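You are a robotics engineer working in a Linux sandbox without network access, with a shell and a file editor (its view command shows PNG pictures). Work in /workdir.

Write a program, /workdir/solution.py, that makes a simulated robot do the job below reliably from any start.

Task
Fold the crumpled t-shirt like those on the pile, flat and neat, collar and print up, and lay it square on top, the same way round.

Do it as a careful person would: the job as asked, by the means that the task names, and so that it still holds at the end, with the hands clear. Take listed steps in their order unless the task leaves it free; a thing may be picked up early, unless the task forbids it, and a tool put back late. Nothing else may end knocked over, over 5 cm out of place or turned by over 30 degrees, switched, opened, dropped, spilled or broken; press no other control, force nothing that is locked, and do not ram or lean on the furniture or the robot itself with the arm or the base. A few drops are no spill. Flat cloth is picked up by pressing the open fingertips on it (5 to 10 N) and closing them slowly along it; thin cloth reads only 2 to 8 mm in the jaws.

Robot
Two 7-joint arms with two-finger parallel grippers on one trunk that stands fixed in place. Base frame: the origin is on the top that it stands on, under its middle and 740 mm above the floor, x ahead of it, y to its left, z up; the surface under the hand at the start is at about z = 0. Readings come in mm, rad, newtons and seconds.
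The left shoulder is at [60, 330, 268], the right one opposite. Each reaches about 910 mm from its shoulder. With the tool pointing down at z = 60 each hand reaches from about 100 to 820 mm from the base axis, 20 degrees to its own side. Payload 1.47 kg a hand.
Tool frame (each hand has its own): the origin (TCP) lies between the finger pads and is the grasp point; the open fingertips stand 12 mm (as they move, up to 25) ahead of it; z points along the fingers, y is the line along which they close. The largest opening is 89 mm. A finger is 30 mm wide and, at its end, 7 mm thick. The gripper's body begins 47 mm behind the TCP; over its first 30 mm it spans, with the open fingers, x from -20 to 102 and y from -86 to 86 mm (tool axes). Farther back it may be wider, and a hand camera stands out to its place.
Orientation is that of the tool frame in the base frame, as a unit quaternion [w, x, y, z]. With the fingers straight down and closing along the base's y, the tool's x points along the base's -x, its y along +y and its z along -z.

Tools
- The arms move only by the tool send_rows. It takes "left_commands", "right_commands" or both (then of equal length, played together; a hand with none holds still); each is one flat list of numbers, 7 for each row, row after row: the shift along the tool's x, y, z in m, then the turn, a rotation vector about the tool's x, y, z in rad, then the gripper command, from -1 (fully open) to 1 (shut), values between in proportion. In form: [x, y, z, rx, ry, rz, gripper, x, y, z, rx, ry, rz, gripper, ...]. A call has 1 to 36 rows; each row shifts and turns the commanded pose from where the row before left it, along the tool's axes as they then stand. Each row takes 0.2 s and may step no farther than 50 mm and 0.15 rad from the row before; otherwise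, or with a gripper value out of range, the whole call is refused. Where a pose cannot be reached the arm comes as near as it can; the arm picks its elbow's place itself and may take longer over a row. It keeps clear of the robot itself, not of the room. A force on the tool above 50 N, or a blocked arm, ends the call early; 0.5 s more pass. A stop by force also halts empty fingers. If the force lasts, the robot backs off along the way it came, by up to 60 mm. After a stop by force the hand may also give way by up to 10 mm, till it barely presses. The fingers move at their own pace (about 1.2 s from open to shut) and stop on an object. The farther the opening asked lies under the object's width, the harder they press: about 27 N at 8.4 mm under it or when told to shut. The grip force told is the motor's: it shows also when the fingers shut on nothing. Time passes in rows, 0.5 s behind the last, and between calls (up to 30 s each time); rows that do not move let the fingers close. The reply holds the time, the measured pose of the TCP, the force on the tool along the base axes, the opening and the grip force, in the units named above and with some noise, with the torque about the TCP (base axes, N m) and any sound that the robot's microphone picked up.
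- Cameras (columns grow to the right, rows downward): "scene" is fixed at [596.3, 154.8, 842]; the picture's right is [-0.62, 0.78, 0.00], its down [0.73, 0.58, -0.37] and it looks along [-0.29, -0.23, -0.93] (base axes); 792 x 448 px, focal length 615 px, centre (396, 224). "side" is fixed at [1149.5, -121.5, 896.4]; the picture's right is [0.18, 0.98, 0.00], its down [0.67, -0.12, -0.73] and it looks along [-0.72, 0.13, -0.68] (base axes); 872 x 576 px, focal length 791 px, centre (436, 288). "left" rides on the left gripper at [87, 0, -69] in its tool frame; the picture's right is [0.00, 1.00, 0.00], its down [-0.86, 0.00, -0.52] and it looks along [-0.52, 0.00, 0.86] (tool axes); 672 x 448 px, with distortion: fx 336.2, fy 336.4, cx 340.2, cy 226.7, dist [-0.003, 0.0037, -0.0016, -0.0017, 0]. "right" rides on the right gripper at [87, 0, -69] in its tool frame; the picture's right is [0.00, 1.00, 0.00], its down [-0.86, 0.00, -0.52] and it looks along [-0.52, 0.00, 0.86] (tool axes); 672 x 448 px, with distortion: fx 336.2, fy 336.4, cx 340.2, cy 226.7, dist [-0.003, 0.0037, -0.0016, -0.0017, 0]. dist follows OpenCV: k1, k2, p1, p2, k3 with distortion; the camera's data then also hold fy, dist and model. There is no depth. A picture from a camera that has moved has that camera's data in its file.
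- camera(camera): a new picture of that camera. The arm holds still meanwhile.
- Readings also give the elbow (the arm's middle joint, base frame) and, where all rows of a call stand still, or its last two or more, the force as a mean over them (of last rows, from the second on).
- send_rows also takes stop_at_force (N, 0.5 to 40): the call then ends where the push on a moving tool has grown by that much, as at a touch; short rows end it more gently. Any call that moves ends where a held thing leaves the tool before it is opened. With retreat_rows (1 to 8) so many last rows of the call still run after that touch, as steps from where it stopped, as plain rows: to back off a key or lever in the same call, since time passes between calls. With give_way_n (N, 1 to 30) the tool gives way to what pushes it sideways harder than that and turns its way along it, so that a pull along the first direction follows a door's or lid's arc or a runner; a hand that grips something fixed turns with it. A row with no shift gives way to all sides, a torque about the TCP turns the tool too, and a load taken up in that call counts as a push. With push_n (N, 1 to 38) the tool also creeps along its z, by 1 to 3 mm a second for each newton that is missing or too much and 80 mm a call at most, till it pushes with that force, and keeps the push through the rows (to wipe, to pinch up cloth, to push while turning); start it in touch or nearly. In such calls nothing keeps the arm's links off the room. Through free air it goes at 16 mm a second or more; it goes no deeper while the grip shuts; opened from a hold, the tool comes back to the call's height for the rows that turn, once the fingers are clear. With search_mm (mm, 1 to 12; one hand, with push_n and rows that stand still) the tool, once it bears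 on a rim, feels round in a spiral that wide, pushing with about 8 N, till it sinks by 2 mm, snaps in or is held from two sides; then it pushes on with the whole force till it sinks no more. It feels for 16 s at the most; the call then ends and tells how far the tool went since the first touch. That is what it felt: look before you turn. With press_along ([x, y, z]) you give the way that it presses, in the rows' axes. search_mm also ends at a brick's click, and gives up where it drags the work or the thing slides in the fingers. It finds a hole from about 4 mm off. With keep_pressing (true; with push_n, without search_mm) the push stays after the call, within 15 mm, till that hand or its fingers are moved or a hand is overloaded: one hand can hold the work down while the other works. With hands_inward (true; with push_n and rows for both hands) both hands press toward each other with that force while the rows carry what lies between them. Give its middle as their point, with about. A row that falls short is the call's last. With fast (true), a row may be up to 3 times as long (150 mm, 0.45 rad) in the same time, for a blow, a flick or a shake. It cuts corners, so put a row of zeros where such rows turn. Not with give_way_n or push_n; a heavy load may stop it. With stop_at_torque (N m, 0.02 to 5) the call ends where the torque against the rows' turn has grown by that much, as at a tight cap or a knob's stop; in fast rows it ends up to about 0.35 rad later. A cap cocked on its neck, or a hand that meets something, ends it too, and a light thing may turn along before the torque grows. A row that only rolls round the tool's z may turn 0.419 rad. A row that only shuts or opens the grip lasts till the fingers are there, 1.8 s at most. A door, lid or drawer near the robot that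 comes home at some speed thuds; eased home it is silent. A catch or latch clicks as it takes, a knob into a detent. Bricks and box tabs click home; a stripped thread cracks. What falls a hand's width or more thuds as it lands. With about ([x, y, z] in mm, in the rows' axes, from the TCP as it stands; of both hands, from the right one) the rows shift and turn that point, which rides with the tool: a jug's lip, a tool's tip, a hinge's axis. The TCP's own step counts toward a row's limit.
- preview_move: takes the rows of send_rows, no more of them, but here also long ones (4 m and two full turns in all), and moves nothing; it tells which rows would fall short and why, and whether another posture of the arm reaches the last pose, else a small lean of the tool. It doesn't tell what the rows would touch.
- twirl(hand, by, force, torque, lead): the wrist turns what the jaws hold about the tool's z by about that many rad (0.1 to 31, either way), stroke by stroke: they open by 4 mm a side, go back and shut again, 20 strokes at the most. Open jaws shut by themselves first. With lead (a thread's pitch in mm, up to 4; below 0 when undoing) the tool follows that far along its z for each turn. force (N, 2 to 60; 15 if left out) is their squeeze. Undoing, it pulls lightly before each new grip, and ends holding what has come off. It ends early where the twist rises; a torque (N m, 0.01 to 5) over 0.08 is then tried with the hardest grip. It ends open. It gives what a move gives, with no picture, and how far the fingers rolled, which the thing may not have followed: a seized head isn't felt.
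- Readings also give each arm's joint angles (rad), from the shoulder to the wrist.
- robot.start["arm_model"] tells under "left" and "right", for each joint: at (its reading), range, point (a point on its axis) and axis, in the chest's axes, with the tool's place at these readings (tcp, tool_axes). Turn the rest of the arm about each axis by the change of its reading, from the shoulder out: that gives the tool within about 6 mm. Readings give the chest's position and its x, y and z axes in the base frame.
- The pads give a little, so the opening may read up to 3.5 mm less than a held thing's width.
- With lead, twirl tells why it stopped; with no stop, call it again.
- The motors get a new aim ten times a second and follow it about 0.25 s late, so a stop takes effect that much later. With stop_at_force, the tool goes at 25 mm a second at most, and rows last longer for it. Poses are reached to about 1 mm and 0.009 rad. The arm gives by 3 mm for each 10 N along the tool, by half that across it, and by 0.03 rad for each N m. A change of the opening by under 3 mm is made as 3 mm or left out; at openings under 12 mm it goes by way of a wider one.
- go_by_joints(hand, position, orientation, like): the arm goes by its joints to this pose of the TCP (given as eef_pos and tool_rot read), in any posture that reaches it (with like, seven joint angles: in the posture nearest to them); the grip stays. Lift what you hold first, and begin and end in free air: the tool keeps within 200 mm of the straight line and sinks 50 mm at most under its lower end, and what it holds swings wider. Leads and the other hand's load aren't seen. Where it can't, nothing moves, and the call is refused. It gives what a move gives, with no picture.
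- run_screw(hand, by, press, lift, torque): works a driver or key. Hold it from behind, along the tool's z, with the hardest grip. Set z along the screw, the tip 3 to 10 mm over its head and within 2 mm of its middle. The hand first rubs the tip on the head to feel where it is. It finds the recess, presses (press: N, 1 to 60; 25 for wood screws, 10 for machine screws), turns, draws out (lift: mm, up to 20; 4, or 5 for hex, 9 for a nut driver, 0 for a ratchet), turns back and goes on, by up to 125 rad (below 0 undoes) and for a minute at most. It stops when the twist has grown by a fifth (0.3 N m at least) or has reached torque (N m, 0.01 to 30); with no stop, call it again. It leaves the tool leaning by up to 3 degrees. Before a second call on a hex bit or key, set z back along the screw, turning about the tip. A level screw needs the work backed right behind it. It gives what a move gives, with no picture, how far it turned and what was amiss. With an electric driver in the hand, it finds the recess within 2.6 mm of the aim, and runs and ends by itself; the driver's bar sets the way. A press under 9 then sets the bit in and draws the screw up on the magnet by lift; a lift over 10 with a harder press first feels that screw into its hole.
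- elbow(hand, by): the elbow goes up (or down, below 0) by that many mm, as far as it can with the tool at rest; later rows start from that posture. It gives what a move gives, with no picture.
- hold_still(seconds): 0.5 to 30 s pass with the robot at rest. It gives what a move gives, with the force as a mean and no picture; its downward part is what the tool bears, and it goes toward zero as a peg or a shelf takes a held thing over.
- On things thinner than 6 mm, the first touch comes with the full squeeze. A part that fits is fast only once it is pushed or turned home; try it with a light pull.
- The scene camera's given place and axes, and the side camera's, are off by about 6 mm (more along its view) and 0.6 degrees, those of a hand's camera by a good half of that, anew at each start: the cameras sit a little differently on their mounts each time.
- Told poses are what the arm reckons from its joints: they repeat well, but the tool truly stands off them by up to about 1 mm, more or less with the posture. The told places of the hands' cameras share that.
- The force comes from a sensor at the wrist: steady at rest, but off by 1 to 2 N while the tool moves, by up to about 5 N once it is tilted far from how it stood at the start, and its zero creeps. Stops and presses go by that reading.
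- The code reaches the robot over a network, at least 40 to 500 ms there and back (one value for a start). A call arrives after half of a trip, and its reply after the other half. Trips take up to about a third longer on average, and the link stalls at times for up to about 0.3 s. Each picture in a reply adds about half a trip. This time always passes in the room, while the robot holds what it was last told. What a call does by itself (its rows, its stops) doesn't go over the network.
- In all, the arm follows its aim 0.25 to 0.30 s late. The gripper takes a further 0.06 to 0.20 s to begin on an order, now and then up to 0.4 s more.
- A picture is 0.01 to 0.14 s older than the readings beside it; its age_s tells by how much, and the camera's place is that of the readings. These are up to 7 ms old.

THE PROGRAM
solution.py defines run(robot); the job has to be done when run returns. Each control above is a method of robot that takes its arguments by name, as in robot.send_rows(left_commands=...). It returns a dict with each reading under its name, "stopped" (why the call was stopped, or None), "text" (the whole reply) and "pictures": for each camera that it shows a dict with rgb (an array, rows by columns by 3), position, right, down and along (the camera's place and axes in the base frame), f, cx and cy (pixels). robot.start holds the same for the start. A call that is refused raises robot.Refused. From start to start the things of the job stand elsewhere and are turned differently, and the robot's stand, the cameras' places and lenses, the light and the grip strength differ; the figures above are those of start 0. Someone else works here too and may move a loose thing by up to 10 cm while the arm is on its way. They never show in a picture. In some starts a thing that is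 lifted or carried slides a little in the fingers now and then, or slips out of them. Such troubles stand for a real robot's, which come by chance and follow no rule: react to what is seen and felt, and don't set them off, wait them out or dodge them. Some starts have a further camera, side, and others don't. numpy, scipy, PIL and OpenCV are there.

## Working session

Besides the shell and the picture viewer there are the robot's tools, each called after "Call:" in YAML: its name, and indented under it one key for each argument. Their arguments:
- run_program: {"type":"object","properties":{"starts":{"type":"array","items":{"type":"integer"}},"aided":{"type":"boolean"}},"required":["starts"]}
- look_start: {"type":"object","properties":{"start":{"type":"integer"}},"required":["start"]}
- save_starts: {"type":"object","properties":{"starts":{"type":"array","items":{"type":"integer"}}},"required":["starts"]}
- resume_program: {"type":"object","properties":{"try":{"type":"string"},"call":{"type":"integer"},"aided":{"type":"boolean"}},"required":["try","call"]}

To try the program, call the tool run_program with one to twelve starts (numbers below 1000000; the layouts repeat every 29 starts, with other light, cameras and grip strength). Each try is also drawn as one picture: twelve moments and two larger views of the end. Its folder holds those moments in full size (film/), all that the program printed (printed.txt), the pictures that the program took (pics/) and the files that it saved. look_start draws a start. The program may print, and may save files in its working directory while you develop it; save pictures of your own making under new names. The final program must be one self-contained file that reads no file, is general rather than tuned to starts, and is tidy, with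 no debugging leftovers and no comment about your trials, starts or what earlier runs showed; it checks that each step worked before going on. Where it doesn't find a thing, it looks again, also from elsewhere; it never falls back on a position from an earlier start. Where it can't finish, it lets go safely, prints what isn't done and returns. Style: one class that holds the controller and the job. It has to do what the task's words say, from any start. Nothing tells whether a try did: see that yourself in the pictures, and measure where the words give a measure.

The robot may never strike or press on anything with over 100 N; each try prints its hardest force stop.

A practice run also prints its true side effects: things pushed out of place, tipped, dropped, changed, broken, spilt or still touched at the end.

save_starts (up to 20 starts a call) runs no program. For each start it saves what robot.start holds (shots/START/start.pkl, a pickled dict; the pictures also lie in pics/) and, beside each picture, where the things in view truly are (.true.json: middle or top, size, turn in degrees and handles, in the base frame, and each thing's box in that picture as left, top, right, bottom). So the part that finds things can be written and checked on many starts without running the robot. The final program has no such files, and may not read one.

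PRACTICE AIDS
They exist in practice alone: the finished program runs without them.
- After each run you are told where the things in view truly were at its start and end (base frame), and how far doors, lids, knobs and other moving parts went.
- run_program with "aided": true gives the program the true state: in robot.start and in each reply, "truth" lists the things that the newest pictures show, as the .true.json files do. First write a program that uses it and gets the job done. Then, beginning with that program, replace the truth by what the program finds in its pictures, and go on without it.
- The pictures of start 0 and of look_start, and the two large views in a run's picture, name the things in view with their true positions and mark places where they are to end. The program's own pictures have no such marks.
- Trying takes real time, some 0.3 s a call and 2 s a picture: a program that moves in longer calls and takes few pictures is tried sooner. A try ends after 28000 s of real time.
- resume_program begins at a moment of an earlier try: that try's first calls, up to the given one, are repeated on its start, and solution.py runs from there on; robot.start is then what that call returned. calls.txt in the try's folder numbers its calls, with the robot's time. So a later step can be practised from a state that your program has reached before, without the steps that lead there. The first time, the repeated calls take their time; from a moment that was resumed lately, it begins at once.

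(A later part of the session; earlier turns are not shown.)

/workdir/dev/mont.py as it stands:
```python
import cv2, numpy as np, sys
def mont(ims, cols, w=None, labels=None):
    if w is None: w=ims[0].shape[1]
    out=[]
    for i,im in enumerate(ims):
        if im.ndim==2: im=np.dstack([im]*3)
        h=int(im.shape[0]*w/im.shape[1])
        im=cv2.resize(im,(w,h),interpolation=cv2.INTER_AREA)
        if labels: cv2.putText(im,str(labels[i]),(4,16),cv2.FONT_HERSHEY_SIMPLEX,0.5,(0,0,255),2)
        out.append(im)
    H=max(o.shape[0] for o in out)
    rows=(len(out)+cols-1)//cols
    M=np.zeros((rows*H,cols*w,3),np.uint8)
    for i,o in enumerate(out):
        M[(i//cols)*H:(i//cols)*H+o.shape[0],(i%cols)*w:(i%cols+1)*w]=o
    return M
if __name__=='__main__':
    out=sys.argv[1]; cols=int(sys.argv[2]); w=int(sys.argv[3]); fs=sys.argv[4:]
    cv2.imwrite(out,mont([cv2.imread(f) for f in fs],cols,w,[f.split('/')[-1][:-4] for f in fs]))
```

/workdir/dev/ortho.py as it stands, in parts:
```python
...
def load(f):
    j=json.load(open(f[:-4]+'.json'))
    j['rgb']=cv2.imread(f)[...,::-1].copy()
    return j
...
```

```bash
cd /workdir/w; for n in 0 1 7 10 18 19 20 9 27 3; do echo == $n; grep -E "GAP|PLAN|=====|FAILED|HELD|reach" mock/$n/log.txt | cut -c1-110 | sed 's/ w=[0-9]*//' | head -32 | tr '\n' ';' ; echo; done
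```

```text
== 0
[0] t=0 ===== survey;[4] t=6 ===== take_lobe;[10] t=15    HELD {'right': [[102, 541]]};[10] t=15 ===== take_lowest;[10] t=15    PLAN [0.7, [(468, 120), '-88.0deg']];[16] t=32    HELD {'right': [[102, 541]], 'left': [[-238, 72]]};[16] t=32 ===== take_sleeve;[18] t=38    PLAN [0.1, [(402, -72), '22.0deg']];[29] t=54    HELD {'right': [[102, 541]], 'left': [[204, 36]]};[29] t=54 ===== take_hem;[31] t=62    PLAN [0.1, [(390, -78), '12.0deg']];[31] t=62    PLAN [0.1, [(390, -84), '-140.0deg']];[38] t=73 FAILED the hem doesn't lie flat;[38] t=73 ===== recover;[41] t=76 ===== take_lowest;[41] t=76    PLAN [0.2, [(366, -66), '38.0deg']];[47] t=91    HELD {'left': [[204, 36]], 'right': [[-322, 505], [-322, 469]]};[47] t=91 ===== take_sleeve;[49] t=98    PLAN [0.1, [(402, -78), '-2.0deg']];[60] t=113    HELD {'right': [[-322, 505], [-322, 469]], 'left': [[322, 541], [322, 505]]};[60] t=113 ===== take_hem;[62] t=124    PLAN [0.1, [(396, -84), '-0.0deg']];[62] t=124    PLAN [0.1, [(390, -84), '-150.0deg']];[77] t=146    HELD {'left': [[238, 36], [204, 36]], 'right': [[-238, 36], [-204, 36]]};[77] t=146 ===== lay_out;[77] t=146    PLAN [7.6, [(486, -90), '16.0deg']];[83] t=158 ===== change_hands;[83] t=158    PLAN [189.5, [(348, -132), '-92.0deg']];[83] t=158    PLAN [2.1, [(348, -126), '-104.0deg']];[86] t=169 GAP -4;[92] t=181    HELD {'left': [[-238, 72]], 'right': [[238, 72], [204, 72]]};[101] t=201 ===== halve;
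== 1
[0] t=0 ===== survey;[4] t=6 ===== take_lobe;[10] t=15    HELD {'right': [[0, 36]]};[10] t=15 ===== take_lowest;[10] t=15    PLAN [9.1, [(420, 168), '-134.0deg']];[16] t=32    HELD {'right': [[0, 36]], 'left': [[34, 685]]};[16] t=32 ===== take_sleeve;[18] t=39    PLAN [23.0, [(438, 42), '-30.0deg']];[29] t=56    HELD {'right': [[0, 36]], 'left': [[-322, 505]]};[29] t=56 ===== take_hem;[31] t=64    PLAN [38.3, [(480, 48), '-46.0deg']];[31] t=64    PLAN [15.8, [(240, 102), '178.0deg']];[38] t=73 FAILED the hem doesn't lie flat;[38] t=73 ===== recover;[41] t=78 ===== take_lowest;[41] t=78    PLAN [2.1, [(234, -6), '84.0deg']];[47] t=94    HELD {'left': [[-322, 505]], 'right': [[204, 36]]};[47] t=94 ===== take_sleeve;[49] t=101    PLAN [10.1, [(396, 150), '-16.0deg']];[60] t=118    HELD {'left': [[-322, 505]], 'right': [[280, 577]]};[60] t=118 ===== take_hem;[62] t=127    PLAN [50.4, [(312, 150), '0.0deg']];[62] t=127    PLAN [15.7, [(240, 102), '178.0deg']];[75] t=143 FAILED the hem doesn't lie flat;[75] t=143 ===== recover;
== 7
[0] t=0 ===== survey;[4] t=6 ===== take_lobe;[10] t=15    HELD {'right': [[322, 541]]};[10] t=15 ===== take_lowest;[10] t=15    PLAN [2.3, [(366, 168), '-106.0deg']];[16] t=32    HELD {'right': [[322, 541]], 'left': [[-238, 0]]};[16] t=32 ===== take_sleeve;[18] t=41    PLAN [4.9, [(414, 48), '2.0deg']];[29] t=56    HELD {'left': [[-238, 0]], 'right': [[-322, 505]]};[29] t=56 ===== take_hem;[31] t=66    PLAN [15.6, [(360, 54), '-10.0deg']];[31] t=66    PLAN [3.9, [(246, 90), '176.0deg']];[38] t=75 FAILED the hem doesn't lie flat;[38] t=75 ===== recover;[41] t=79 ===== take_lowest;[41] t=79    PLAN [2.3, [(366, 168), '-106.0deg']];[47] t=96    HELD {'right': [[-322, 505]], 'left': [[238, 0]]};[47] t=96 ===== take_sleeve;[49] t=103    PLAN [4.9,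 [(414, 48), '2.0deg']];[63] t=123    HELD {'left': [[238, 0]], 'right': [[280, 541]]};[63] t=123 ===== take_hem;[65] t=131    PLAN [18.8, [(360, 60), '-10.0deg']];[65] t=131    PLAN [3.8, [(246, 84), '176.0deg']];[72] t=140 FAILED the hem doesn't lie flat;[72] t=140 ===== recover;
== 10
[0] t=0 ===== survey;[4] t=6 ===== take_lobe;[10] t=15    HELD {'right': [[322, 541], [280, 541]]};[10] t=15 ===== take_lowest;[10] t=15    PLAN [1.1, [(240, 132), '-84.0deg']];[16] t=32    HELD {'right': [[322, 541], [280, 541]], 'left': [[-238, 0], [-204, 0]]};[16] t=32 ===== take_sleeve;[18] t=41    PLAN [6.5, [(450, -12), '4.0deg']];[29] t=57    HELD {'left': [[-238, 0], [-204, 0]], 'right': [[-322, 505]]};[29] t=57 ===== take_hem;[31] t=66    PLAN [13.7, [(450, -84), '-46.0deg']];[31] t=66    PLAN [6.1, [(252, 0), '180.0deg']];[38] t=75 FAILED the hem doesn't lie flat;[38] t=75 ===== recover;[41] t=79 ===== take_lowest;[41] t=79    PLAN [1.1, [(240, 132), '-84.0deg']];[47] t=95    HELD {'right': [[-322, 505]], 'left': [[136, 0], [136, 36]]};[47] t=95 ===== take_sleeve;[49] t=103    PLAN [5.5, [(450, -18), '4.0deg']];[60] t=119    HELD {'left': [[136, 0], [136, 36]], 'right': [[280, 577]]};[60] t=119 ===== take_hem;[62] t=129    PLAN [8.9, [(348, 144), '-2.0deg']];[62] t=129    PLAN [8.4, [(264, 6), '180.0deg']];[69] t=138 FAILED the hem doesn't lie flat;[69] t=138 ===== recover;
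== 18
[0] t=0 ===== survey;[4] t=6 ===== take_lobe;[10] t=17    HELD {'right': [[-238, 36]]};[10] t=17 ===== take_lowest;[10] t=17    PLAN [0.2, [(300, 144), '-94.0deg']];[16] t=34    HELD {'right': [[-238, 36]], 'left': [[-68, 685]]};[16] t=34 ===== take_sleeve;[18] t=40    PLAN [0.8, [(420, 36), '0.0deg']];[29] t=56    HELD {'right': [[-238, 36]], 'left': [[280, 469]]};[29] t=56 ===== take_hem;[31] t=64    PLAN [1.6, [(462, 54), '-28.0deg']];[31] t=64    PLAN [2.4, [(270, -6), '180.0deg']];[38] t=76 FAILED the hem doesn't lie flat;[38] t=76 ===== recover;[41] t=80 ===== take_lowest;[41] t=80    PLAN [0.8, [(324, 102), '32.0deg']];[47] t=95    HELD {'left': [[280, 469]], 'right': [[-204, 36]]};[47] t=95 ===== take_sleeve;[49] t=102    PLAN [1.2, [(366, -138), '0.0deg']];[60] t=117    HELD {'left': [[280, 469]], 'right': [[-280, 541]]};[60] t=117 ===== take_hem;[62] t=126    PLAN [1.4, [(462, 66), '-38.0deg']];[62] t=126    PLAN [1.8, [(264, 24), '178.0deg']];[77] t=152    HELD {'left': [[238, 36], [204, 36]], 'right': [[-238, 36], [-204, 36]]};[77] t=152 ===== lay_out;[77] t=152    PLAN [20.0, [(450, -18), '-22.0deg']];[83] t=166 ===== change_hands;[83] t=166    PLAN [190.2, [(348, 132), '92.0deg']];[83] t=166    PLAN [2.6, [(348, 126), '104.0deg']];[86] t=176 GAP -3;[92] t=189    HELD {'left': [[-238, 0]], 'right': [[238, 72], [204, 72]]};[101] t=209 ===== halve;
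== 19
[0] t=0 ===== survey;[4] t=6 ===== take_lobe;[10] t=16    HELD {'right': [[238, 433]]};[10] t=16 ===== take_lowest;[10] t=16    PLAN [3.6, [(210, 120), '-80.0deg']];[16] t=33    HELD {'right': [[238, 433]], 'left': [[-204, 72]]};[16] t=33 ===== take_sleeve;[18] t=39    PLAN [7.6, [(396, -54), '22.0deg']];[29] t=56    HELD {'right': [[238, 433]], 'left': [[-280, 541]]};[29] t=56 ===== take_hem;[31] t=64    PLAN [25.6, [(456, -102), '-46.0deg']];[31] t=64    PLAN [32.0, [(312, 180), '-162.0deg']];[47] t=90    HELD {'left': [[-238, 72]], 'right': [[238, 36], [204, 36]]};[47] t=90 ===== lay_out;[47] t=90    PLAN [126.1, [(420, 54), '24.0deg']];[56] t=109 ===== halve;[59] t=112    PLAN [60.5, [(294, 24), '-26.0deg']];[62] t=121    HELD {'left': [[-238, 324], [-204, 324]], 'right': [[238, 288], [204, 288], [238, 324]]};[68] t=135 ===== tuck;[71] t=139    PLAN [76.1, [(336, -30), '-136.0deg']];[71] t=139    PLAN [52.7, [(336, -48), '140.0deg']];[71] t=139    PLAN [67.7, [(336, -30), '-136.0deg']];[71] t=139    PLAN [64.8, [(336, -18), '152.0deg']];[73] t=146    HELD {'left': [[136, 252]], 'right': [[102, 0], [170, 613]]};[79] t=162 ===== stack;[85] t=167 FAILED the print is not in sight;[85] t=167 ===== recover;
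== 20
[0] t=0 ===== survey;[4] t=6 ===== take_lobe;[10] t=15    HELD {'right': [[-280, 505]]};[10] t=15 ===== take_lowest;[10] t=15    PLAN [20.0, [(198, 126), '-80.0deg']];[16] t=33    HELD {'right': [[-280, 505]], 'left': [[238, 0]]};[16] t=33 ===== take_sleeve;[18] t=41    PLAN [23.2, [(558, 300), '-2.0deg']];[29] t=58    HELD {'left': [[238, 0]], 'right': [[170, 649]]};[29] t=58 ===== take_hem;[31] t=68    PLAN [39.3, [(606, 336), '0.0deg']];[31] t=68    PLAN [45.8, [(258, 180), '-174.0deg']];[38] t=80 FAILED the hem doesn't lie flat;[38] t=80 ===== recover;[41] t=82 ===== take_lowest;[41] t=82    PLAN [20.3, [(198, 126), '-80.0deg']];[47] t=98    HELD {'right': [[170, 649]], 'left': [[-170, 0]]};[47] t=98 ===== take_sleeve;[49] t=106    PLAN [23.2, [(558, 300), '-2.0deg']];[60] t=122    HELD {'right': [[170, 649]], 'left': [[204, 36]]};[60] t=122 ===== take_hem;[62] t=130    PLAN [40.2, [(606, 330), '-2.0deg']];[62] t=130    PLAN [45.3, [(264, 180), '-172.0deg']];[69] t=141 FAILED the hem doesn't lie flat;[69] t=141 ===== recover;
== 9
[0] t=0 ===== survey;[4] t=6 ===== take_lobe;[10] t=14    HELD {'right': [[-170, 0], [-170, 36]]};[10] t=14 ===== take_lowest;[10] t=14    PLAN [0.4, [(426, 192), '-128.0deg']];[16] t=31    HELD {'right': [[-170, 0], [-170, 36]], 'left': [[136, 613]]};[16] t=31 ===== take_sleeve;[18] t=40    PLAN [0.3, [(420, 42), '0.0deg']];[29] t=55    HELD {'right': [[-170, 0], [-170, 36]], 'left': [[-322, 505]]};[29] t=55 ===== take_hem;[31] t=64    PLAN [0.6, [(438, -36), '-32.0deg']];[31] t=64    PLAN [0.3, [(324, 42), '-180.0deg']];[38] t=74 FAILED the hem doesn't lie flat;[38] t=74 ===== recover;[41] t=78 ===== take_lowest;[41] t=78    PLAN [0.0, [(438, -30), '112.0deg']];[47] t=94    HELD {'left': [[-322, 505]], 'right': [[238, 0]]};[47] t=94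 ===== take_sleeve;[49] t=102    PLAN [0.5, [(456, 90), '-8.0deg']];[60] t=117    HELD {'left': [[-322, 505]], 'right': [[280, 577]]};[60] t=117 ===== take_hem;[62] t=127    PLAN [0.7, [(414, 36), '0.0deg']];[62] t=127    PLAN [0.3, [(324, 42), '-180.0deg']];[69] t=137 FAILED the hem doesn't lie flat;[69] t=137 ===== recover;
== 27
[0] t=0 ===== survey;[4] t=6 ===== take_lobe;[10] t=15    HELD {'right': [[-204, 144]]};[10] t=15 ===== take_lowest;[10] t=15    PLAN [0.5, [(438, 186), '-116.0deg']];[16] t=32    HELD {'right': [[-204, 144]], 'left': [[280, 541]]};[16] t=32 ===== take_sleeve;[18] t=40    PLAN [0.3, [(420, 36), '0.0deg']];[32] t=58    HELD {'right': [[-204, 144]], 'left': [[204, 0], [170, 0]]};[32] t=58 ===== take_hem;[34] t=65    PLAN [0.3, [(372, 6), '-14.0deg']];[34] t=65    PLAN [0.3, [(324, 54), '-164.0deg']];[47] t=80 FAILED the hem doesn't lie flat;[47] t=80 ===== recover;[53] t=86 ===== take_lobe;[59] t=95    HELD {'right': [[322, 505]]};[59] t=95 ===== take_lowest;[59] t=95    PLAN [0.7, [(342, 162), '-100.0deg']];[65] t=112    HELD {'right': [[322, 505]], 'left': [[-238, 0]]};[65] t=112 ===== take_sleeve;[67] t=120    PLAN [0.4, [(438, 24), '2.0deg']];[78] t=136    HELD {'right': [[322, 505]], 'left': [[-280, 541]]};[78] t=136 ===== take_hem;[80] t=144    PLAN [0.8, [(480, -54), '-40.0deg']];[80] t=144    PLAN [0.3, [(318, 30), '178.0deg']];[96] t=169    HELD {'left': [[-238, 0]], 'right': [[238, 36], [204, 36]]};[96] t=169 ===== lay_out;[96] t=169    PLAN [12.4, [(486, 90), '-16.0deg']];[105] t=188 ===== halve;[108] t=190    PLAN [0.6, [(348, 42), '-24.0deg']];[110] t=196    HELD {'left': [[-238, 288], [-204, 288]], 'right': [[238, 324], [204, 324]]};[116] t=208 ===== tuck;
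== 3
[0] t=0 ===== survey;[4] t=6 ===== take_lobe;[10] t=15    HELD {'right': [[322, 541]]};[10] t=15 ===== take_lowest;[10] t=15    PLAN [0.4, [(420, 192), '-132.0deg']];[16] t=32    HELD {'right': [[322, 541]], 'left': [[-322, 505]]};[16] t=32 ===== take_sleeve;[18] t=38    PLAN [0.3, [(414, 48), '0.0deg']];[29] t=54    HELD {'right': [[322, 541]], 'left': [[0, 72]]};[29] t=54 ===== take_hem;[31] t=62    PLAN [0.3, [(408, 42), '-2.0deg']];[31] t=62    PLAN [0.3, [(330, 30), '172.0deg']];[38] t=72 FAILED the hem doesn't lie flat;[38] t=72 ===== recover;[41] t=76 ===== take_lowest;[41] t=76    PLAN [0.0, [(462, -36), '112.0deg']];[47] t=92    HELD {'left': [[0, 72]], 'right': [[-68, 685], [-68, 649]]};[47] t=92 ===== take_sleeve;[49] t=100    PLAN [0.4, [(426, 54), '-26.0deg']];[60] t=117    HELD {'left': [[0, 72]], 'right': [[322, 505]]};[60] t=117 ===== take_hem;[62] t=125    PLAN [0.3, [(396, 48), '-6.0deg']];[62] t=125    PLAN [0.3, [(330, 30), '172.0deg']];[69] t=135 FAILED the hem doesn't lie flat;[69] t=135 ===== recover;
```

```bash
cd /workdir/w; cat > /tmp/plans.py <<'E'
import sys,pickle,numpy as np,cv2
sys.path.insert(0,'/workdir/dev')
from mont import mont
ims=[];labs=[]
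def px(p): return int(round((750-p.imag)/3)),int(round((1000-p.real)/3))
for d in sys.argv[2:]:
    seen={}
    for stage,pile,brink,cloth,moments,then,(cost,fr) in pickle.load(open(d+'/plans.pkl','rb')):
        if stage not in seen or cost<seen[stage][-1][0]: seen[stage]=(stage,pile,brink,cloth,moments,then,(cost,fr))
    for stage,pile,brink,cloth,moments,then,(cost,fr) in seen.values():
        im=np.full((400,500,3),255,np.uint8); W=lambda f,l:f[0]+f[1]*l
        def line(P,c):
            for a,b in zip(P[:-1],P[1:]): cv2.line(im,px(a),px(b),c,1)
        line(W(pile,40+np.array([180+140j,180-140j,-180-140j,-180+140j,180+140j])),(0,160,0)); line(W(brink,np.array([-1500j,1500j])),(0,160,160))
        for p,r in ((0j,45),(60+330j,63),(60-330j,63)): cv2.circle(im,px(p),r//3,(0,0,0),1)
        for p,w in cloth: cv2.circle(im,px(W(fr,complex(p))),2+int(4*w),(200,100,0),-1)
        for h,c in (('left',(0,0,255)),('right',(255,0,255))):
            P=[W(fr,complex(m[0][h])) for m in moments if h in m[0]]
            if P: line(P,c); cv2.circle(im,px(P[0]),4,c,1)
            for t in then[:1]:
                if h in t: cv2.drawMarker(im,px(W(fr,complex(t[h]))),c,cv2.MARKER_TILTED_CROSS,8)
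        ims.append(im); labs.append(f"{d.split('/')[-1]} {stage} {cost:.0f}")
cv2.imwrite(sys.argv[1],mont(ims,6,320,labs))
E
python3 /tmp/plans.py /tmp/a.png mock/0 mock/18 mock/27 mock/19 mock/1 mock/7 mock/10 mock/20 mock/9 mock/3
```

```text
(no output)
```

View /tmp/a.png

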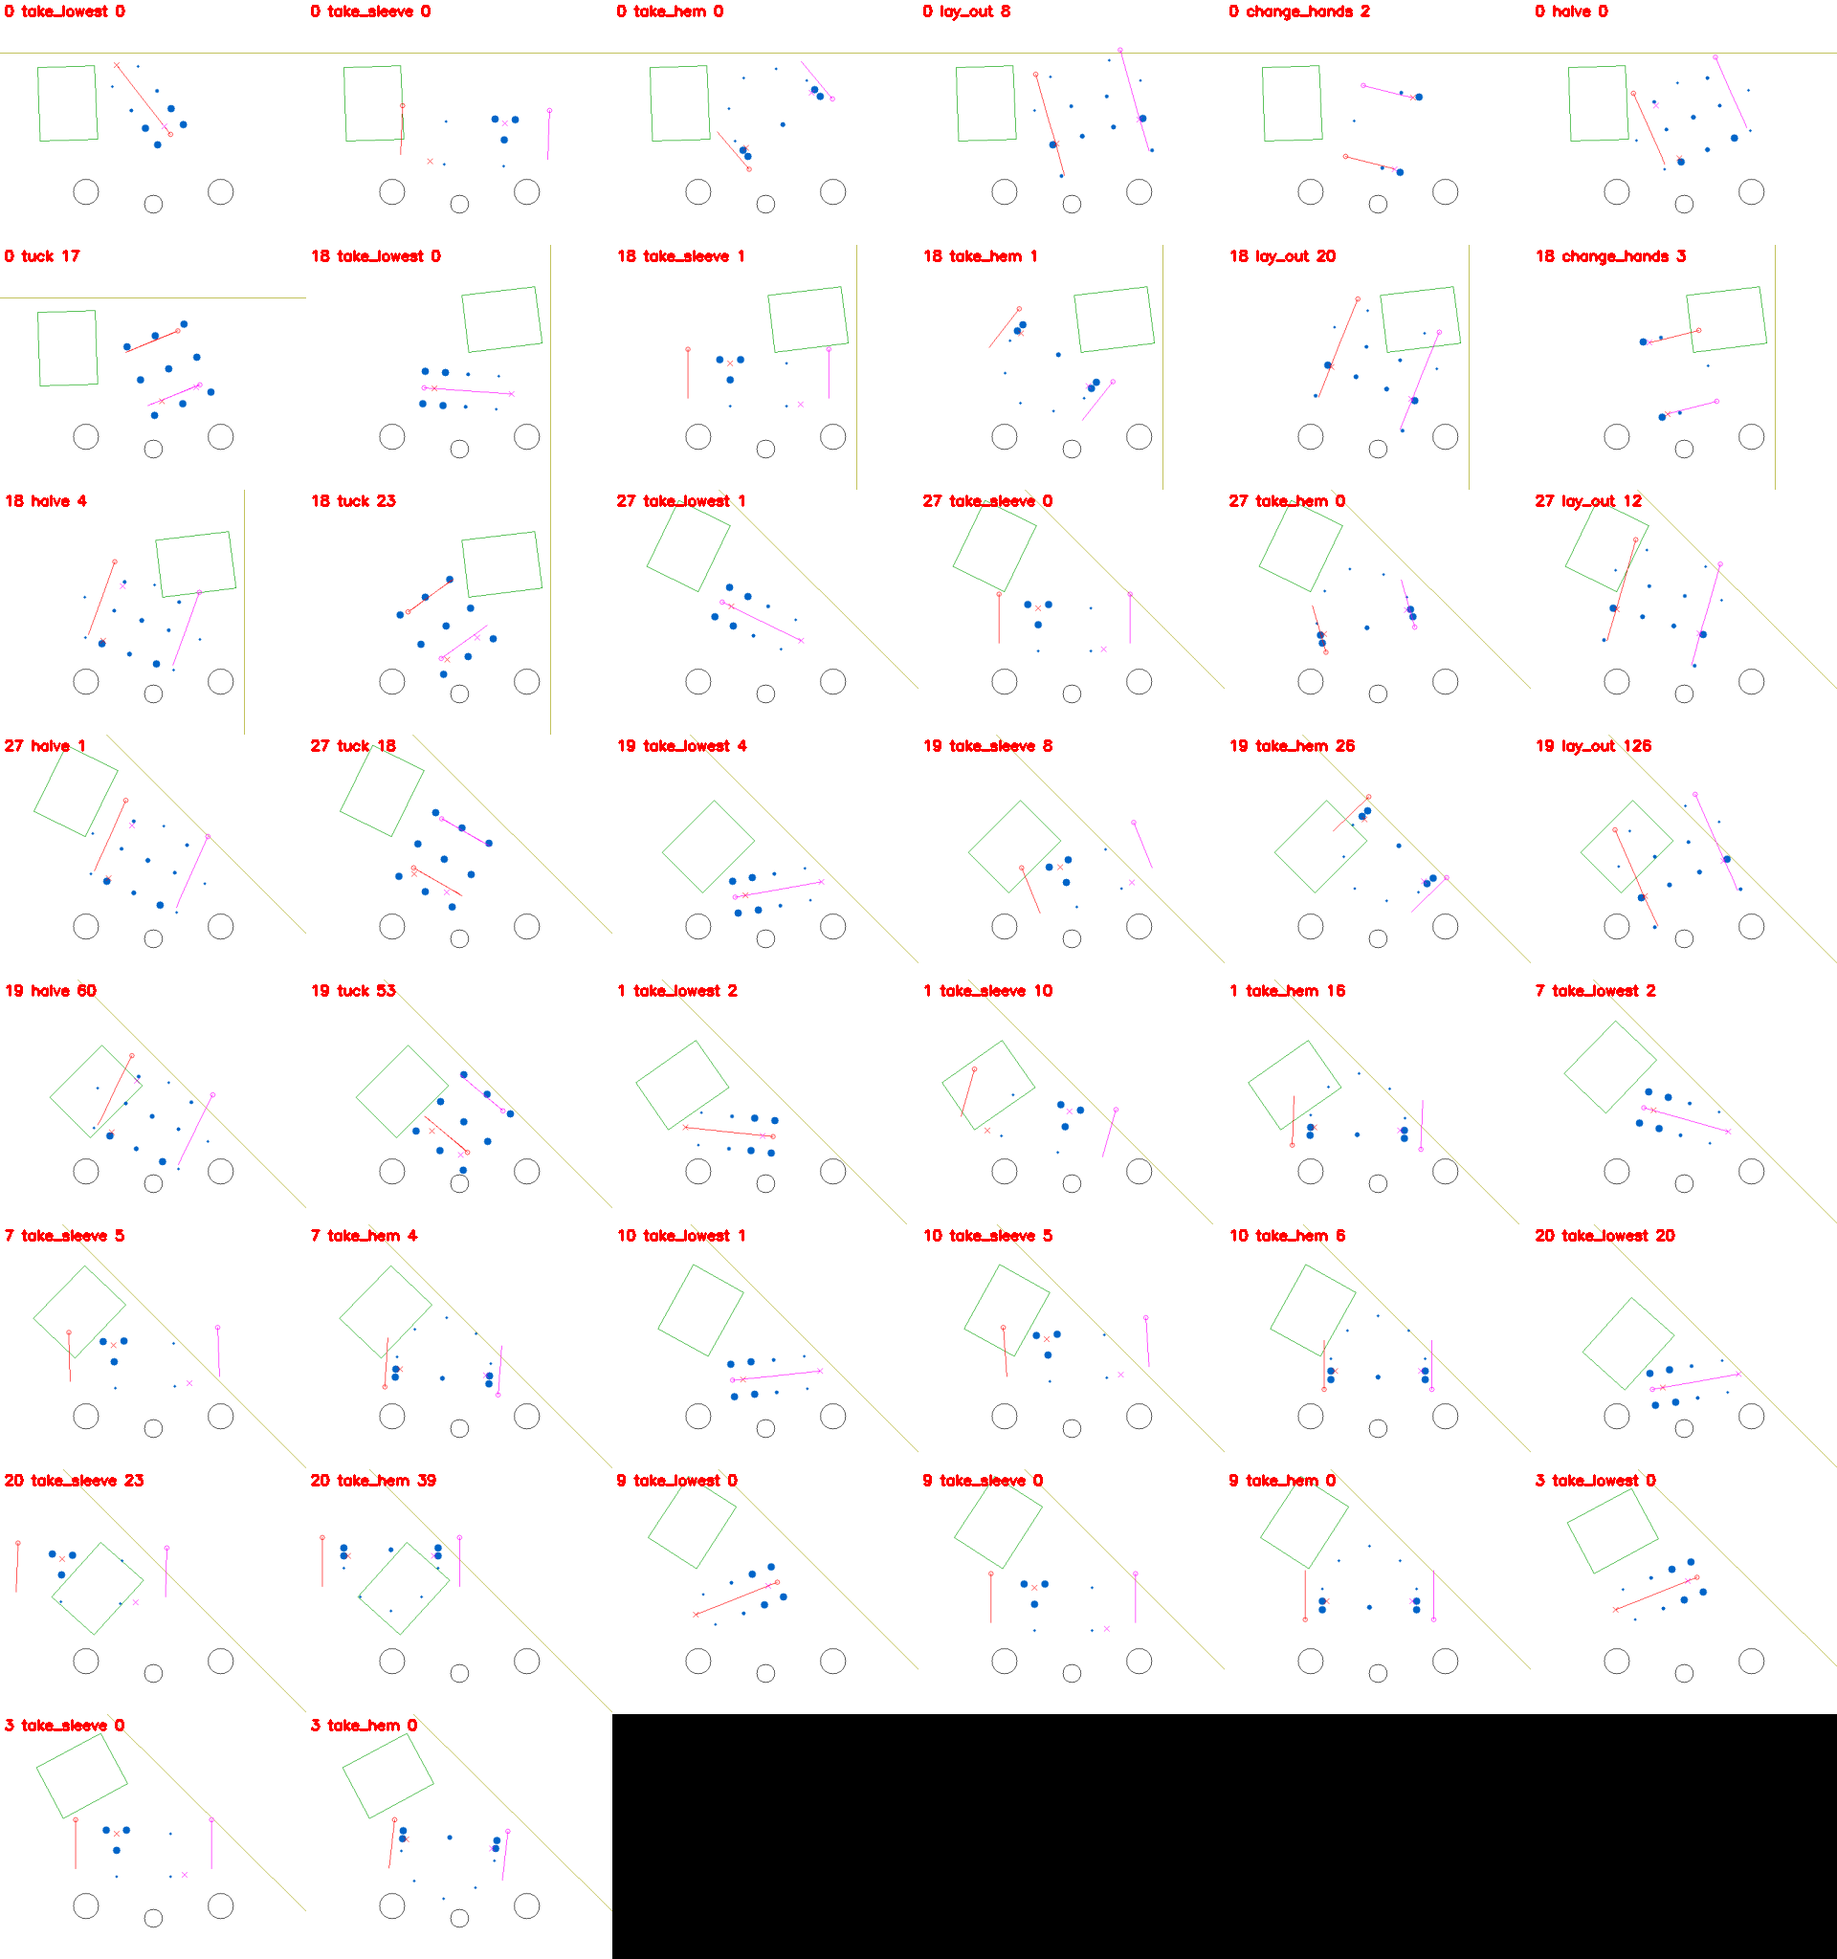

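```bash
cd /workdir; python3 dev/mont.py /tmp/a.png 4 480 w/mock/{1,7,19,18,20,10}/v*take_lobe.jpg w/mock/{7,10}/v*take_hem.jpg; grep -h "FAILED" -B4 w/mock/10/log.txt | cut -c1-200
```

```text
[36] t=73 w=13      send  |l [492, 132, 210, -25, 0, 0] w=60.0 F=[-0.0, -0.0, 0.0] q=[0.4, 0.0, 0.0, 2.0, -0.0, 1.1, 0.0] |r [432, -258, 335, 39, 0, 0] w=3.0 F=[0.0, 0.0, -0.0] q=[0.3, -0.3, -0.1, 2.0
[37] t=75 w=13      send  |l [235, 82, 435, -55, 18, -25] w=89.0 F=[0.0, -0.0, -0.0] q=[0.8, -1.0, 0.1, 2.3, 0.1, 1.3, -0.1] |r [432, -258, 335, 39, 0, 0] w=3.0 F=[-0.0, 0.0, 0.0] q=[0.3, -0.3, -0.1, 
[38] t=75 w=14    HEM_CORNERS [(69, 288), (-60, -303)]
[38] t=75 w=14    BORDER [116.9, '4.6deg', 9.1]
[38] t=75 w=14 FAILED the hem doesn't lie flat
--
[67] t=136 w=24      send  |l [504, 159, 210, -21, 0, 0] w=60.0 F=[-0.0, -0.0, 0.0] q=[0.3, 0.0, 0.0, 2.0, -0.0, 1.1, 0.0] |r [444, -295, 335, 38, 0, 0] w=3.0 F=[0.0, 0.0, -0.0] q=[0.1, -0.3, -0.0, 2.
[68] t=138 w=25      send  |l [244, 86, 435, -53, 19, -25] w=89.0 F=[0.0, -0.0, -0.0] q=[0.7, -1.0, 0.1, 2.3, 0.1, 1.3, -0.1] |r [444, -295, 335, 38, 0, 0] w=3.0 F=[-0.0, 0.0, 0.0] q=[0.1, -0.3, -0.0,
[69] t=138 w=25    HEM_CORNERS [(45, 243), (-87, -252)]
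[69] t=138 w=25    BORDER [114.3, '-10.3deg', 32.7]
[69] t=138 w=25 FAILED the hem doesn't lie flat
```

View /tmp/a.png

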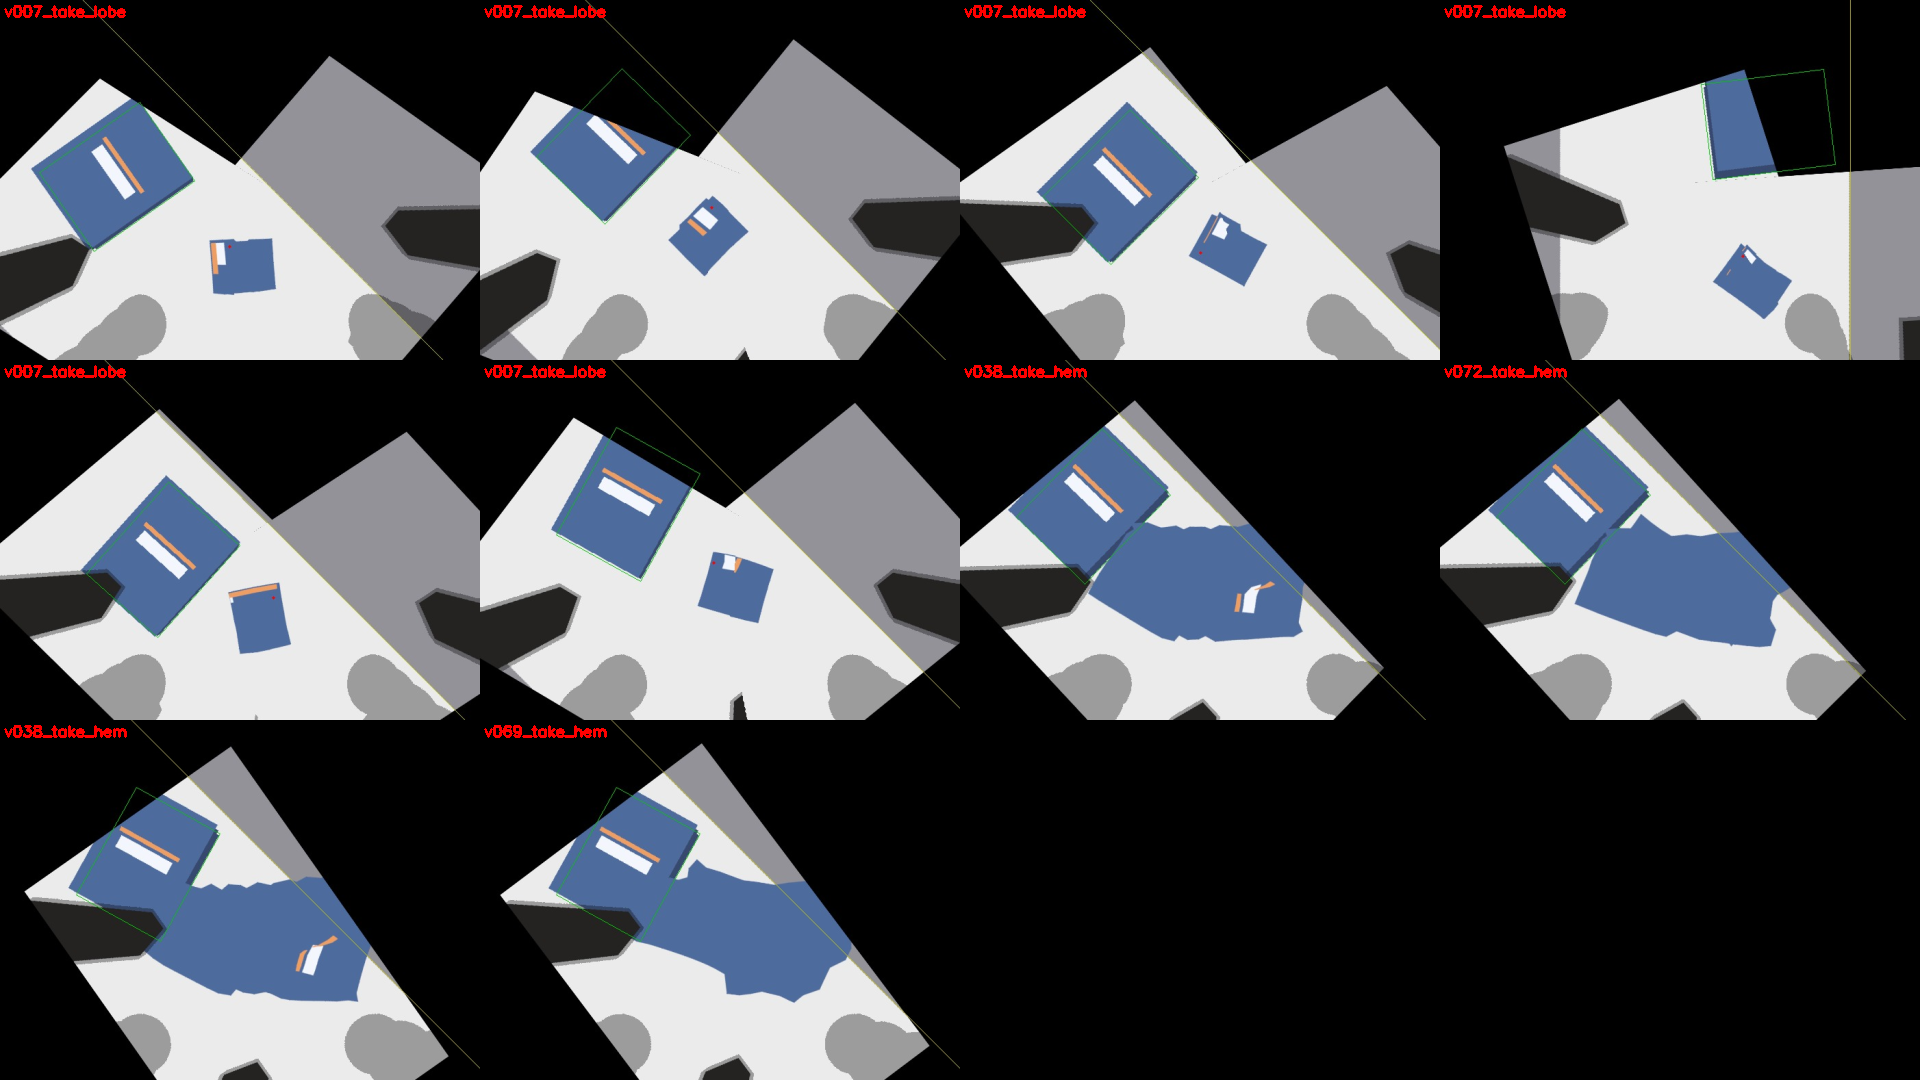

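```bash
cd /workdir; python3 dev/mont.py /tmp/a.png 4 480 w/mock/{7,10,0}/v*take_sleeve.jpg w/mock/{0,18,27,19}/v*take_hem.jpg; sed -n '/===== take_sleeve/,/===== take_hem/p' w/mock/7/log.txt | head -30 | cut -c1-250
```

```text
[16] t=32 w=7 ===== take_sleeve
[17] t=36 w=7      send  |l [300, 344, 560, 3, 0, 0] w=3.0 F=[-0.0, -0.0, 0.0] q=[-0.1, -0.4, 0.0, 1.3, 0.0, 2.2, -0.0] |r [300, -164, 560, 35, 0, 0] w=3.0 F=[0.0, 0.0, -0.0] q=[0.6, -0.2, 0.0, 1.2, 0.0, 2.2, -0.0]
[18] t=41 w=8      send  |l [300, 455, 560, 3, 0, 0] w=3.0 F=[-0.0, -0.0, -0.0] q=[-0.4, -0.3, -0.0, 1.2, -0.0, 2.2, -0.4] |r [300, -275, 560, 35, 0, 0] w=3.0 F=[0.0, 0.0, 0.0] q=[0.3, -0.4, -0.0, 1.3, -0.0, 2.2, -0.4]
[18] t=41 w=8    STRETCH 730.0
[18] t=41 w=8    PLAN [4.9, [(414, 48), '2.0deg']]
[19] t=43 w=9      send  |l [471, 409, 505, 5, 1, 0] w=3.0 F=[0.0, -0.0, -0.0] q=[-0.2, 0.0, 0.1, 1.1, -0.0, 2.0, -0.1] |r [496, -308, 505, 37, 3, 0] w=3.0 F=[-0.0, 0.0, 0.0] q=[0.1, 0.1, -0.1, 1.1, 0.0, 1.9, -0.6]
[20] t=46 w=9      send  |l [232, 401, 265, 5, 10, -12] w=3.0 F=[0.0, -0.0, 0.0] q=[-0.4, -1.2, -0.2, 2.7, 0.0, 1.6, -0.4] |r [257, -317, 265, 37, 7, -1] w=3.0 F=[-0.0, 0.0, -0.0] q=[0.1, -1.2, 0.0, 2.7, -0.0, 1.5, -0.6]
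[22] t=46 w=9    NOOK [276.5, 304.2, 120.0, -6.8, 0.0, 0.0]
[22] t=46 w=9    NOOK [201.8, -163.5, 120.0, 49.6, 0.0, 0.0]
[23] t=48 w=10      send  |l [276, 304, 120, -7, -4, 0] w=3.0 F=[-0.0, -0.0, 0.0] q=[-0.1, -0.8, 0.2, 2.9, 0.1, 1.1, -0.1] |r [202, -164, 120, 50, -3, -3] w=3.0 F=[0.0, 0.0, -0.0] q=[0.6, -0.8, 0.3, 2.9, 0.2, 1.1, -0.2]
[24] t=49 w=10      send  |l [276, 304, 120, -7, -4, 0] w=3.0 F=[-0.0, -0.0, 0.0] q=[-0.1, -0.8, 0.2, 2.9, 0.1, 1.1, -0.1] |r [202, -164, 120, 50, -3, -3] w=60.0 F=[0.0, 0.0, -0.0] q=[0.6, -0.8, 0.3, 2.9, 0.2, 1.1, -0.2]
[25] t=50 w=10      send  |l [276, 304, 120, -7, -4, 0] w=3.0 F=[-0.0, -0.0, 0.0] q=[-0.1, -0.8, 0.2, 2.9, 0.1, 1.1, -0.1] |r [202, -164, 210, 50, -3, -3] w=60.0 F=[0.0, 0.0, -0.0] q=[0.7, -0.9, 0.1, 2.7, 0.1, 1.4, -0.1]
[26] t=51 w=10      send  |l [276, 304, 120, -7, -4, 0] w=3.0 F=[0.0, -0.0, 0.0] q=[-0.1, -0.8, 0.2, 2.9, 0.1, 1.1, -0.1] |r [351, -65, 370, 42, 23, 21] w=89.0 F=[-0.0, 0.0, -0.0] q=[0.7, -0.7, 0.0, 2.4, 0.0, 0.9, -0.0]
[27] t=51 w=10    END [(505, 133), -149.9]
[27] t=51 w=10 PINCH {'r': (505, 133)} [-149.9] {}
[28] t=54 w=10      send  |l [276, 304, 120, -7, -4, 0] w=3.0 F=[0.0, -0.0, -0.0] q=[-0.1, -0.8, 0.2, 2.9, 0.1, 1.1, -0.1] |r [504, 132, 16, 30, 0, 0] w=42.0 F=[-0.0, 0.0, 0.0] q=[0.8, 0.8, 0.0, 1.4, -0.0, 0.9, 0.3]
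[29] t=56 w=10      send  |l [276, 304, 120, -7, -4, 0] w=3.0 F=[0.0, -0.0, -0.0] q=[-0.1, -0.8, 0.2, 2.9, 0.1, 1.1, -0.1] |r [504, 132, 3, 30, 0, 0] w=3.0 F=[-0.0, 0.0, 0.0] q=[0.8, 0.8, 0.0, 1.4, -0.0, 0.9, 0.3]
[29] t=56 w=10    HELD {'left': [[-238, 0]], 'right': [[-322, 505]]}
[29] t=56 w=10 ===== take_hem
[47] t=96 w=16 ===== take_sleeve
[48] t=99 w=17      send  |l [300, 360, 560, 7, 0, 0] w=3.0 F=[0.0, -0.0, 0.0] q=[0.3, -0.4, -0.2, 1.3, -0.1, 2.2, 0.1] |r [300, -180, 560, 32, 0, 0] w=3.0 F=[-0.0, 0.0, -0.0] q=[0.6, -0.3, -0.0, 1.2, -0.0, 2.2, 0.0]
[49] t=103 w=17      send  |l [300, 455, 560, 7, 0, 0] w=3.0 F=[0.0, -0.0, 0.0] q=[-0.4, -0.3, -0.0, 1.2, -0.0, 2.2, -0.3] |r [300, -275, 560, 32, 0, 0] w=3.0 F=[-0.0, 0.0, -0.0] q=[0.3, -0.4, -0.0, 1.3, -0.0, 2.2, -0.3]
[49] t=103 w=17    STRETCH 729.9
[49] t=103 w=17    PLAN [4.9, [(414, 48), '2.0deg']]
[50] t=105 w=17      send  |l [471, 409, 505, 9, 1, 0] w=3.0 F=[0.0, -0.0, -0.0] q=[-0.2, 0.0, 0.1, 1.1, -0.0, 2.0, -0.0] |r [496, -308, 505, 34, 3, 0] w=3.0 F=[-0.0, 0.0, 0.0] q=[0.1, 0.1, -0.1, 1.1, 0.0, 1.9, -0.5]
[51] t=108 w=18      send  |l [231, 401, 265, 9, 10, -12] w=3.0 F=[0.0, -0.0, 0.0] q=[-0.4, -1.2, -0.2, 2.7, 0.0, 1.6, -0.3] |r [257, -317, 265, 34, 7, -1] w=3.0 F=[-0.0, 0.0, -0.0] q=[0.1, -1.2, 0.0, 2.7, -0.0, 1.5, -0.5]
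[53] t=108 w=18    NOOK [276.5, 289.2, 120.0, -10.7, 0.0, 0.0]
[53] t=108 w=18    NOOK [201.8, -163.5, 120.0, 49.6, 0.0, 0.0]
[54] t=110 w=19      send  |l [277, 289, 120, -11, -4, 1] w=3.0 F=[-0.0, -0.0, 0.0] q=[0.0, -0.8, 0.2, 2.9, 0.1, 1.1, -0.1] |r [202, -164, 120, 50, -3, -3] w=3.0 F=[0.0, 0.0, -0.0] q=[0.6, -0.8, 0.3, 2.9, 0.2, 1.1, -0.2]
[55] t=111 w=19      send  |l [277, 289, 120, -11, -4, 1] w=3.0 F=[-0.0, -0.0, 0.0] q=[0.0, -0.8, 0.2, 2.9, 0.1, 1.1, -0.1] |r [202, -164, 120, 50, -3, -3] w=60.0 F=[0.0, 0.0, -0.0] q=[0.6, -0.8, 0.3, 2.9, 0.2, 1.1, -0.2]
```

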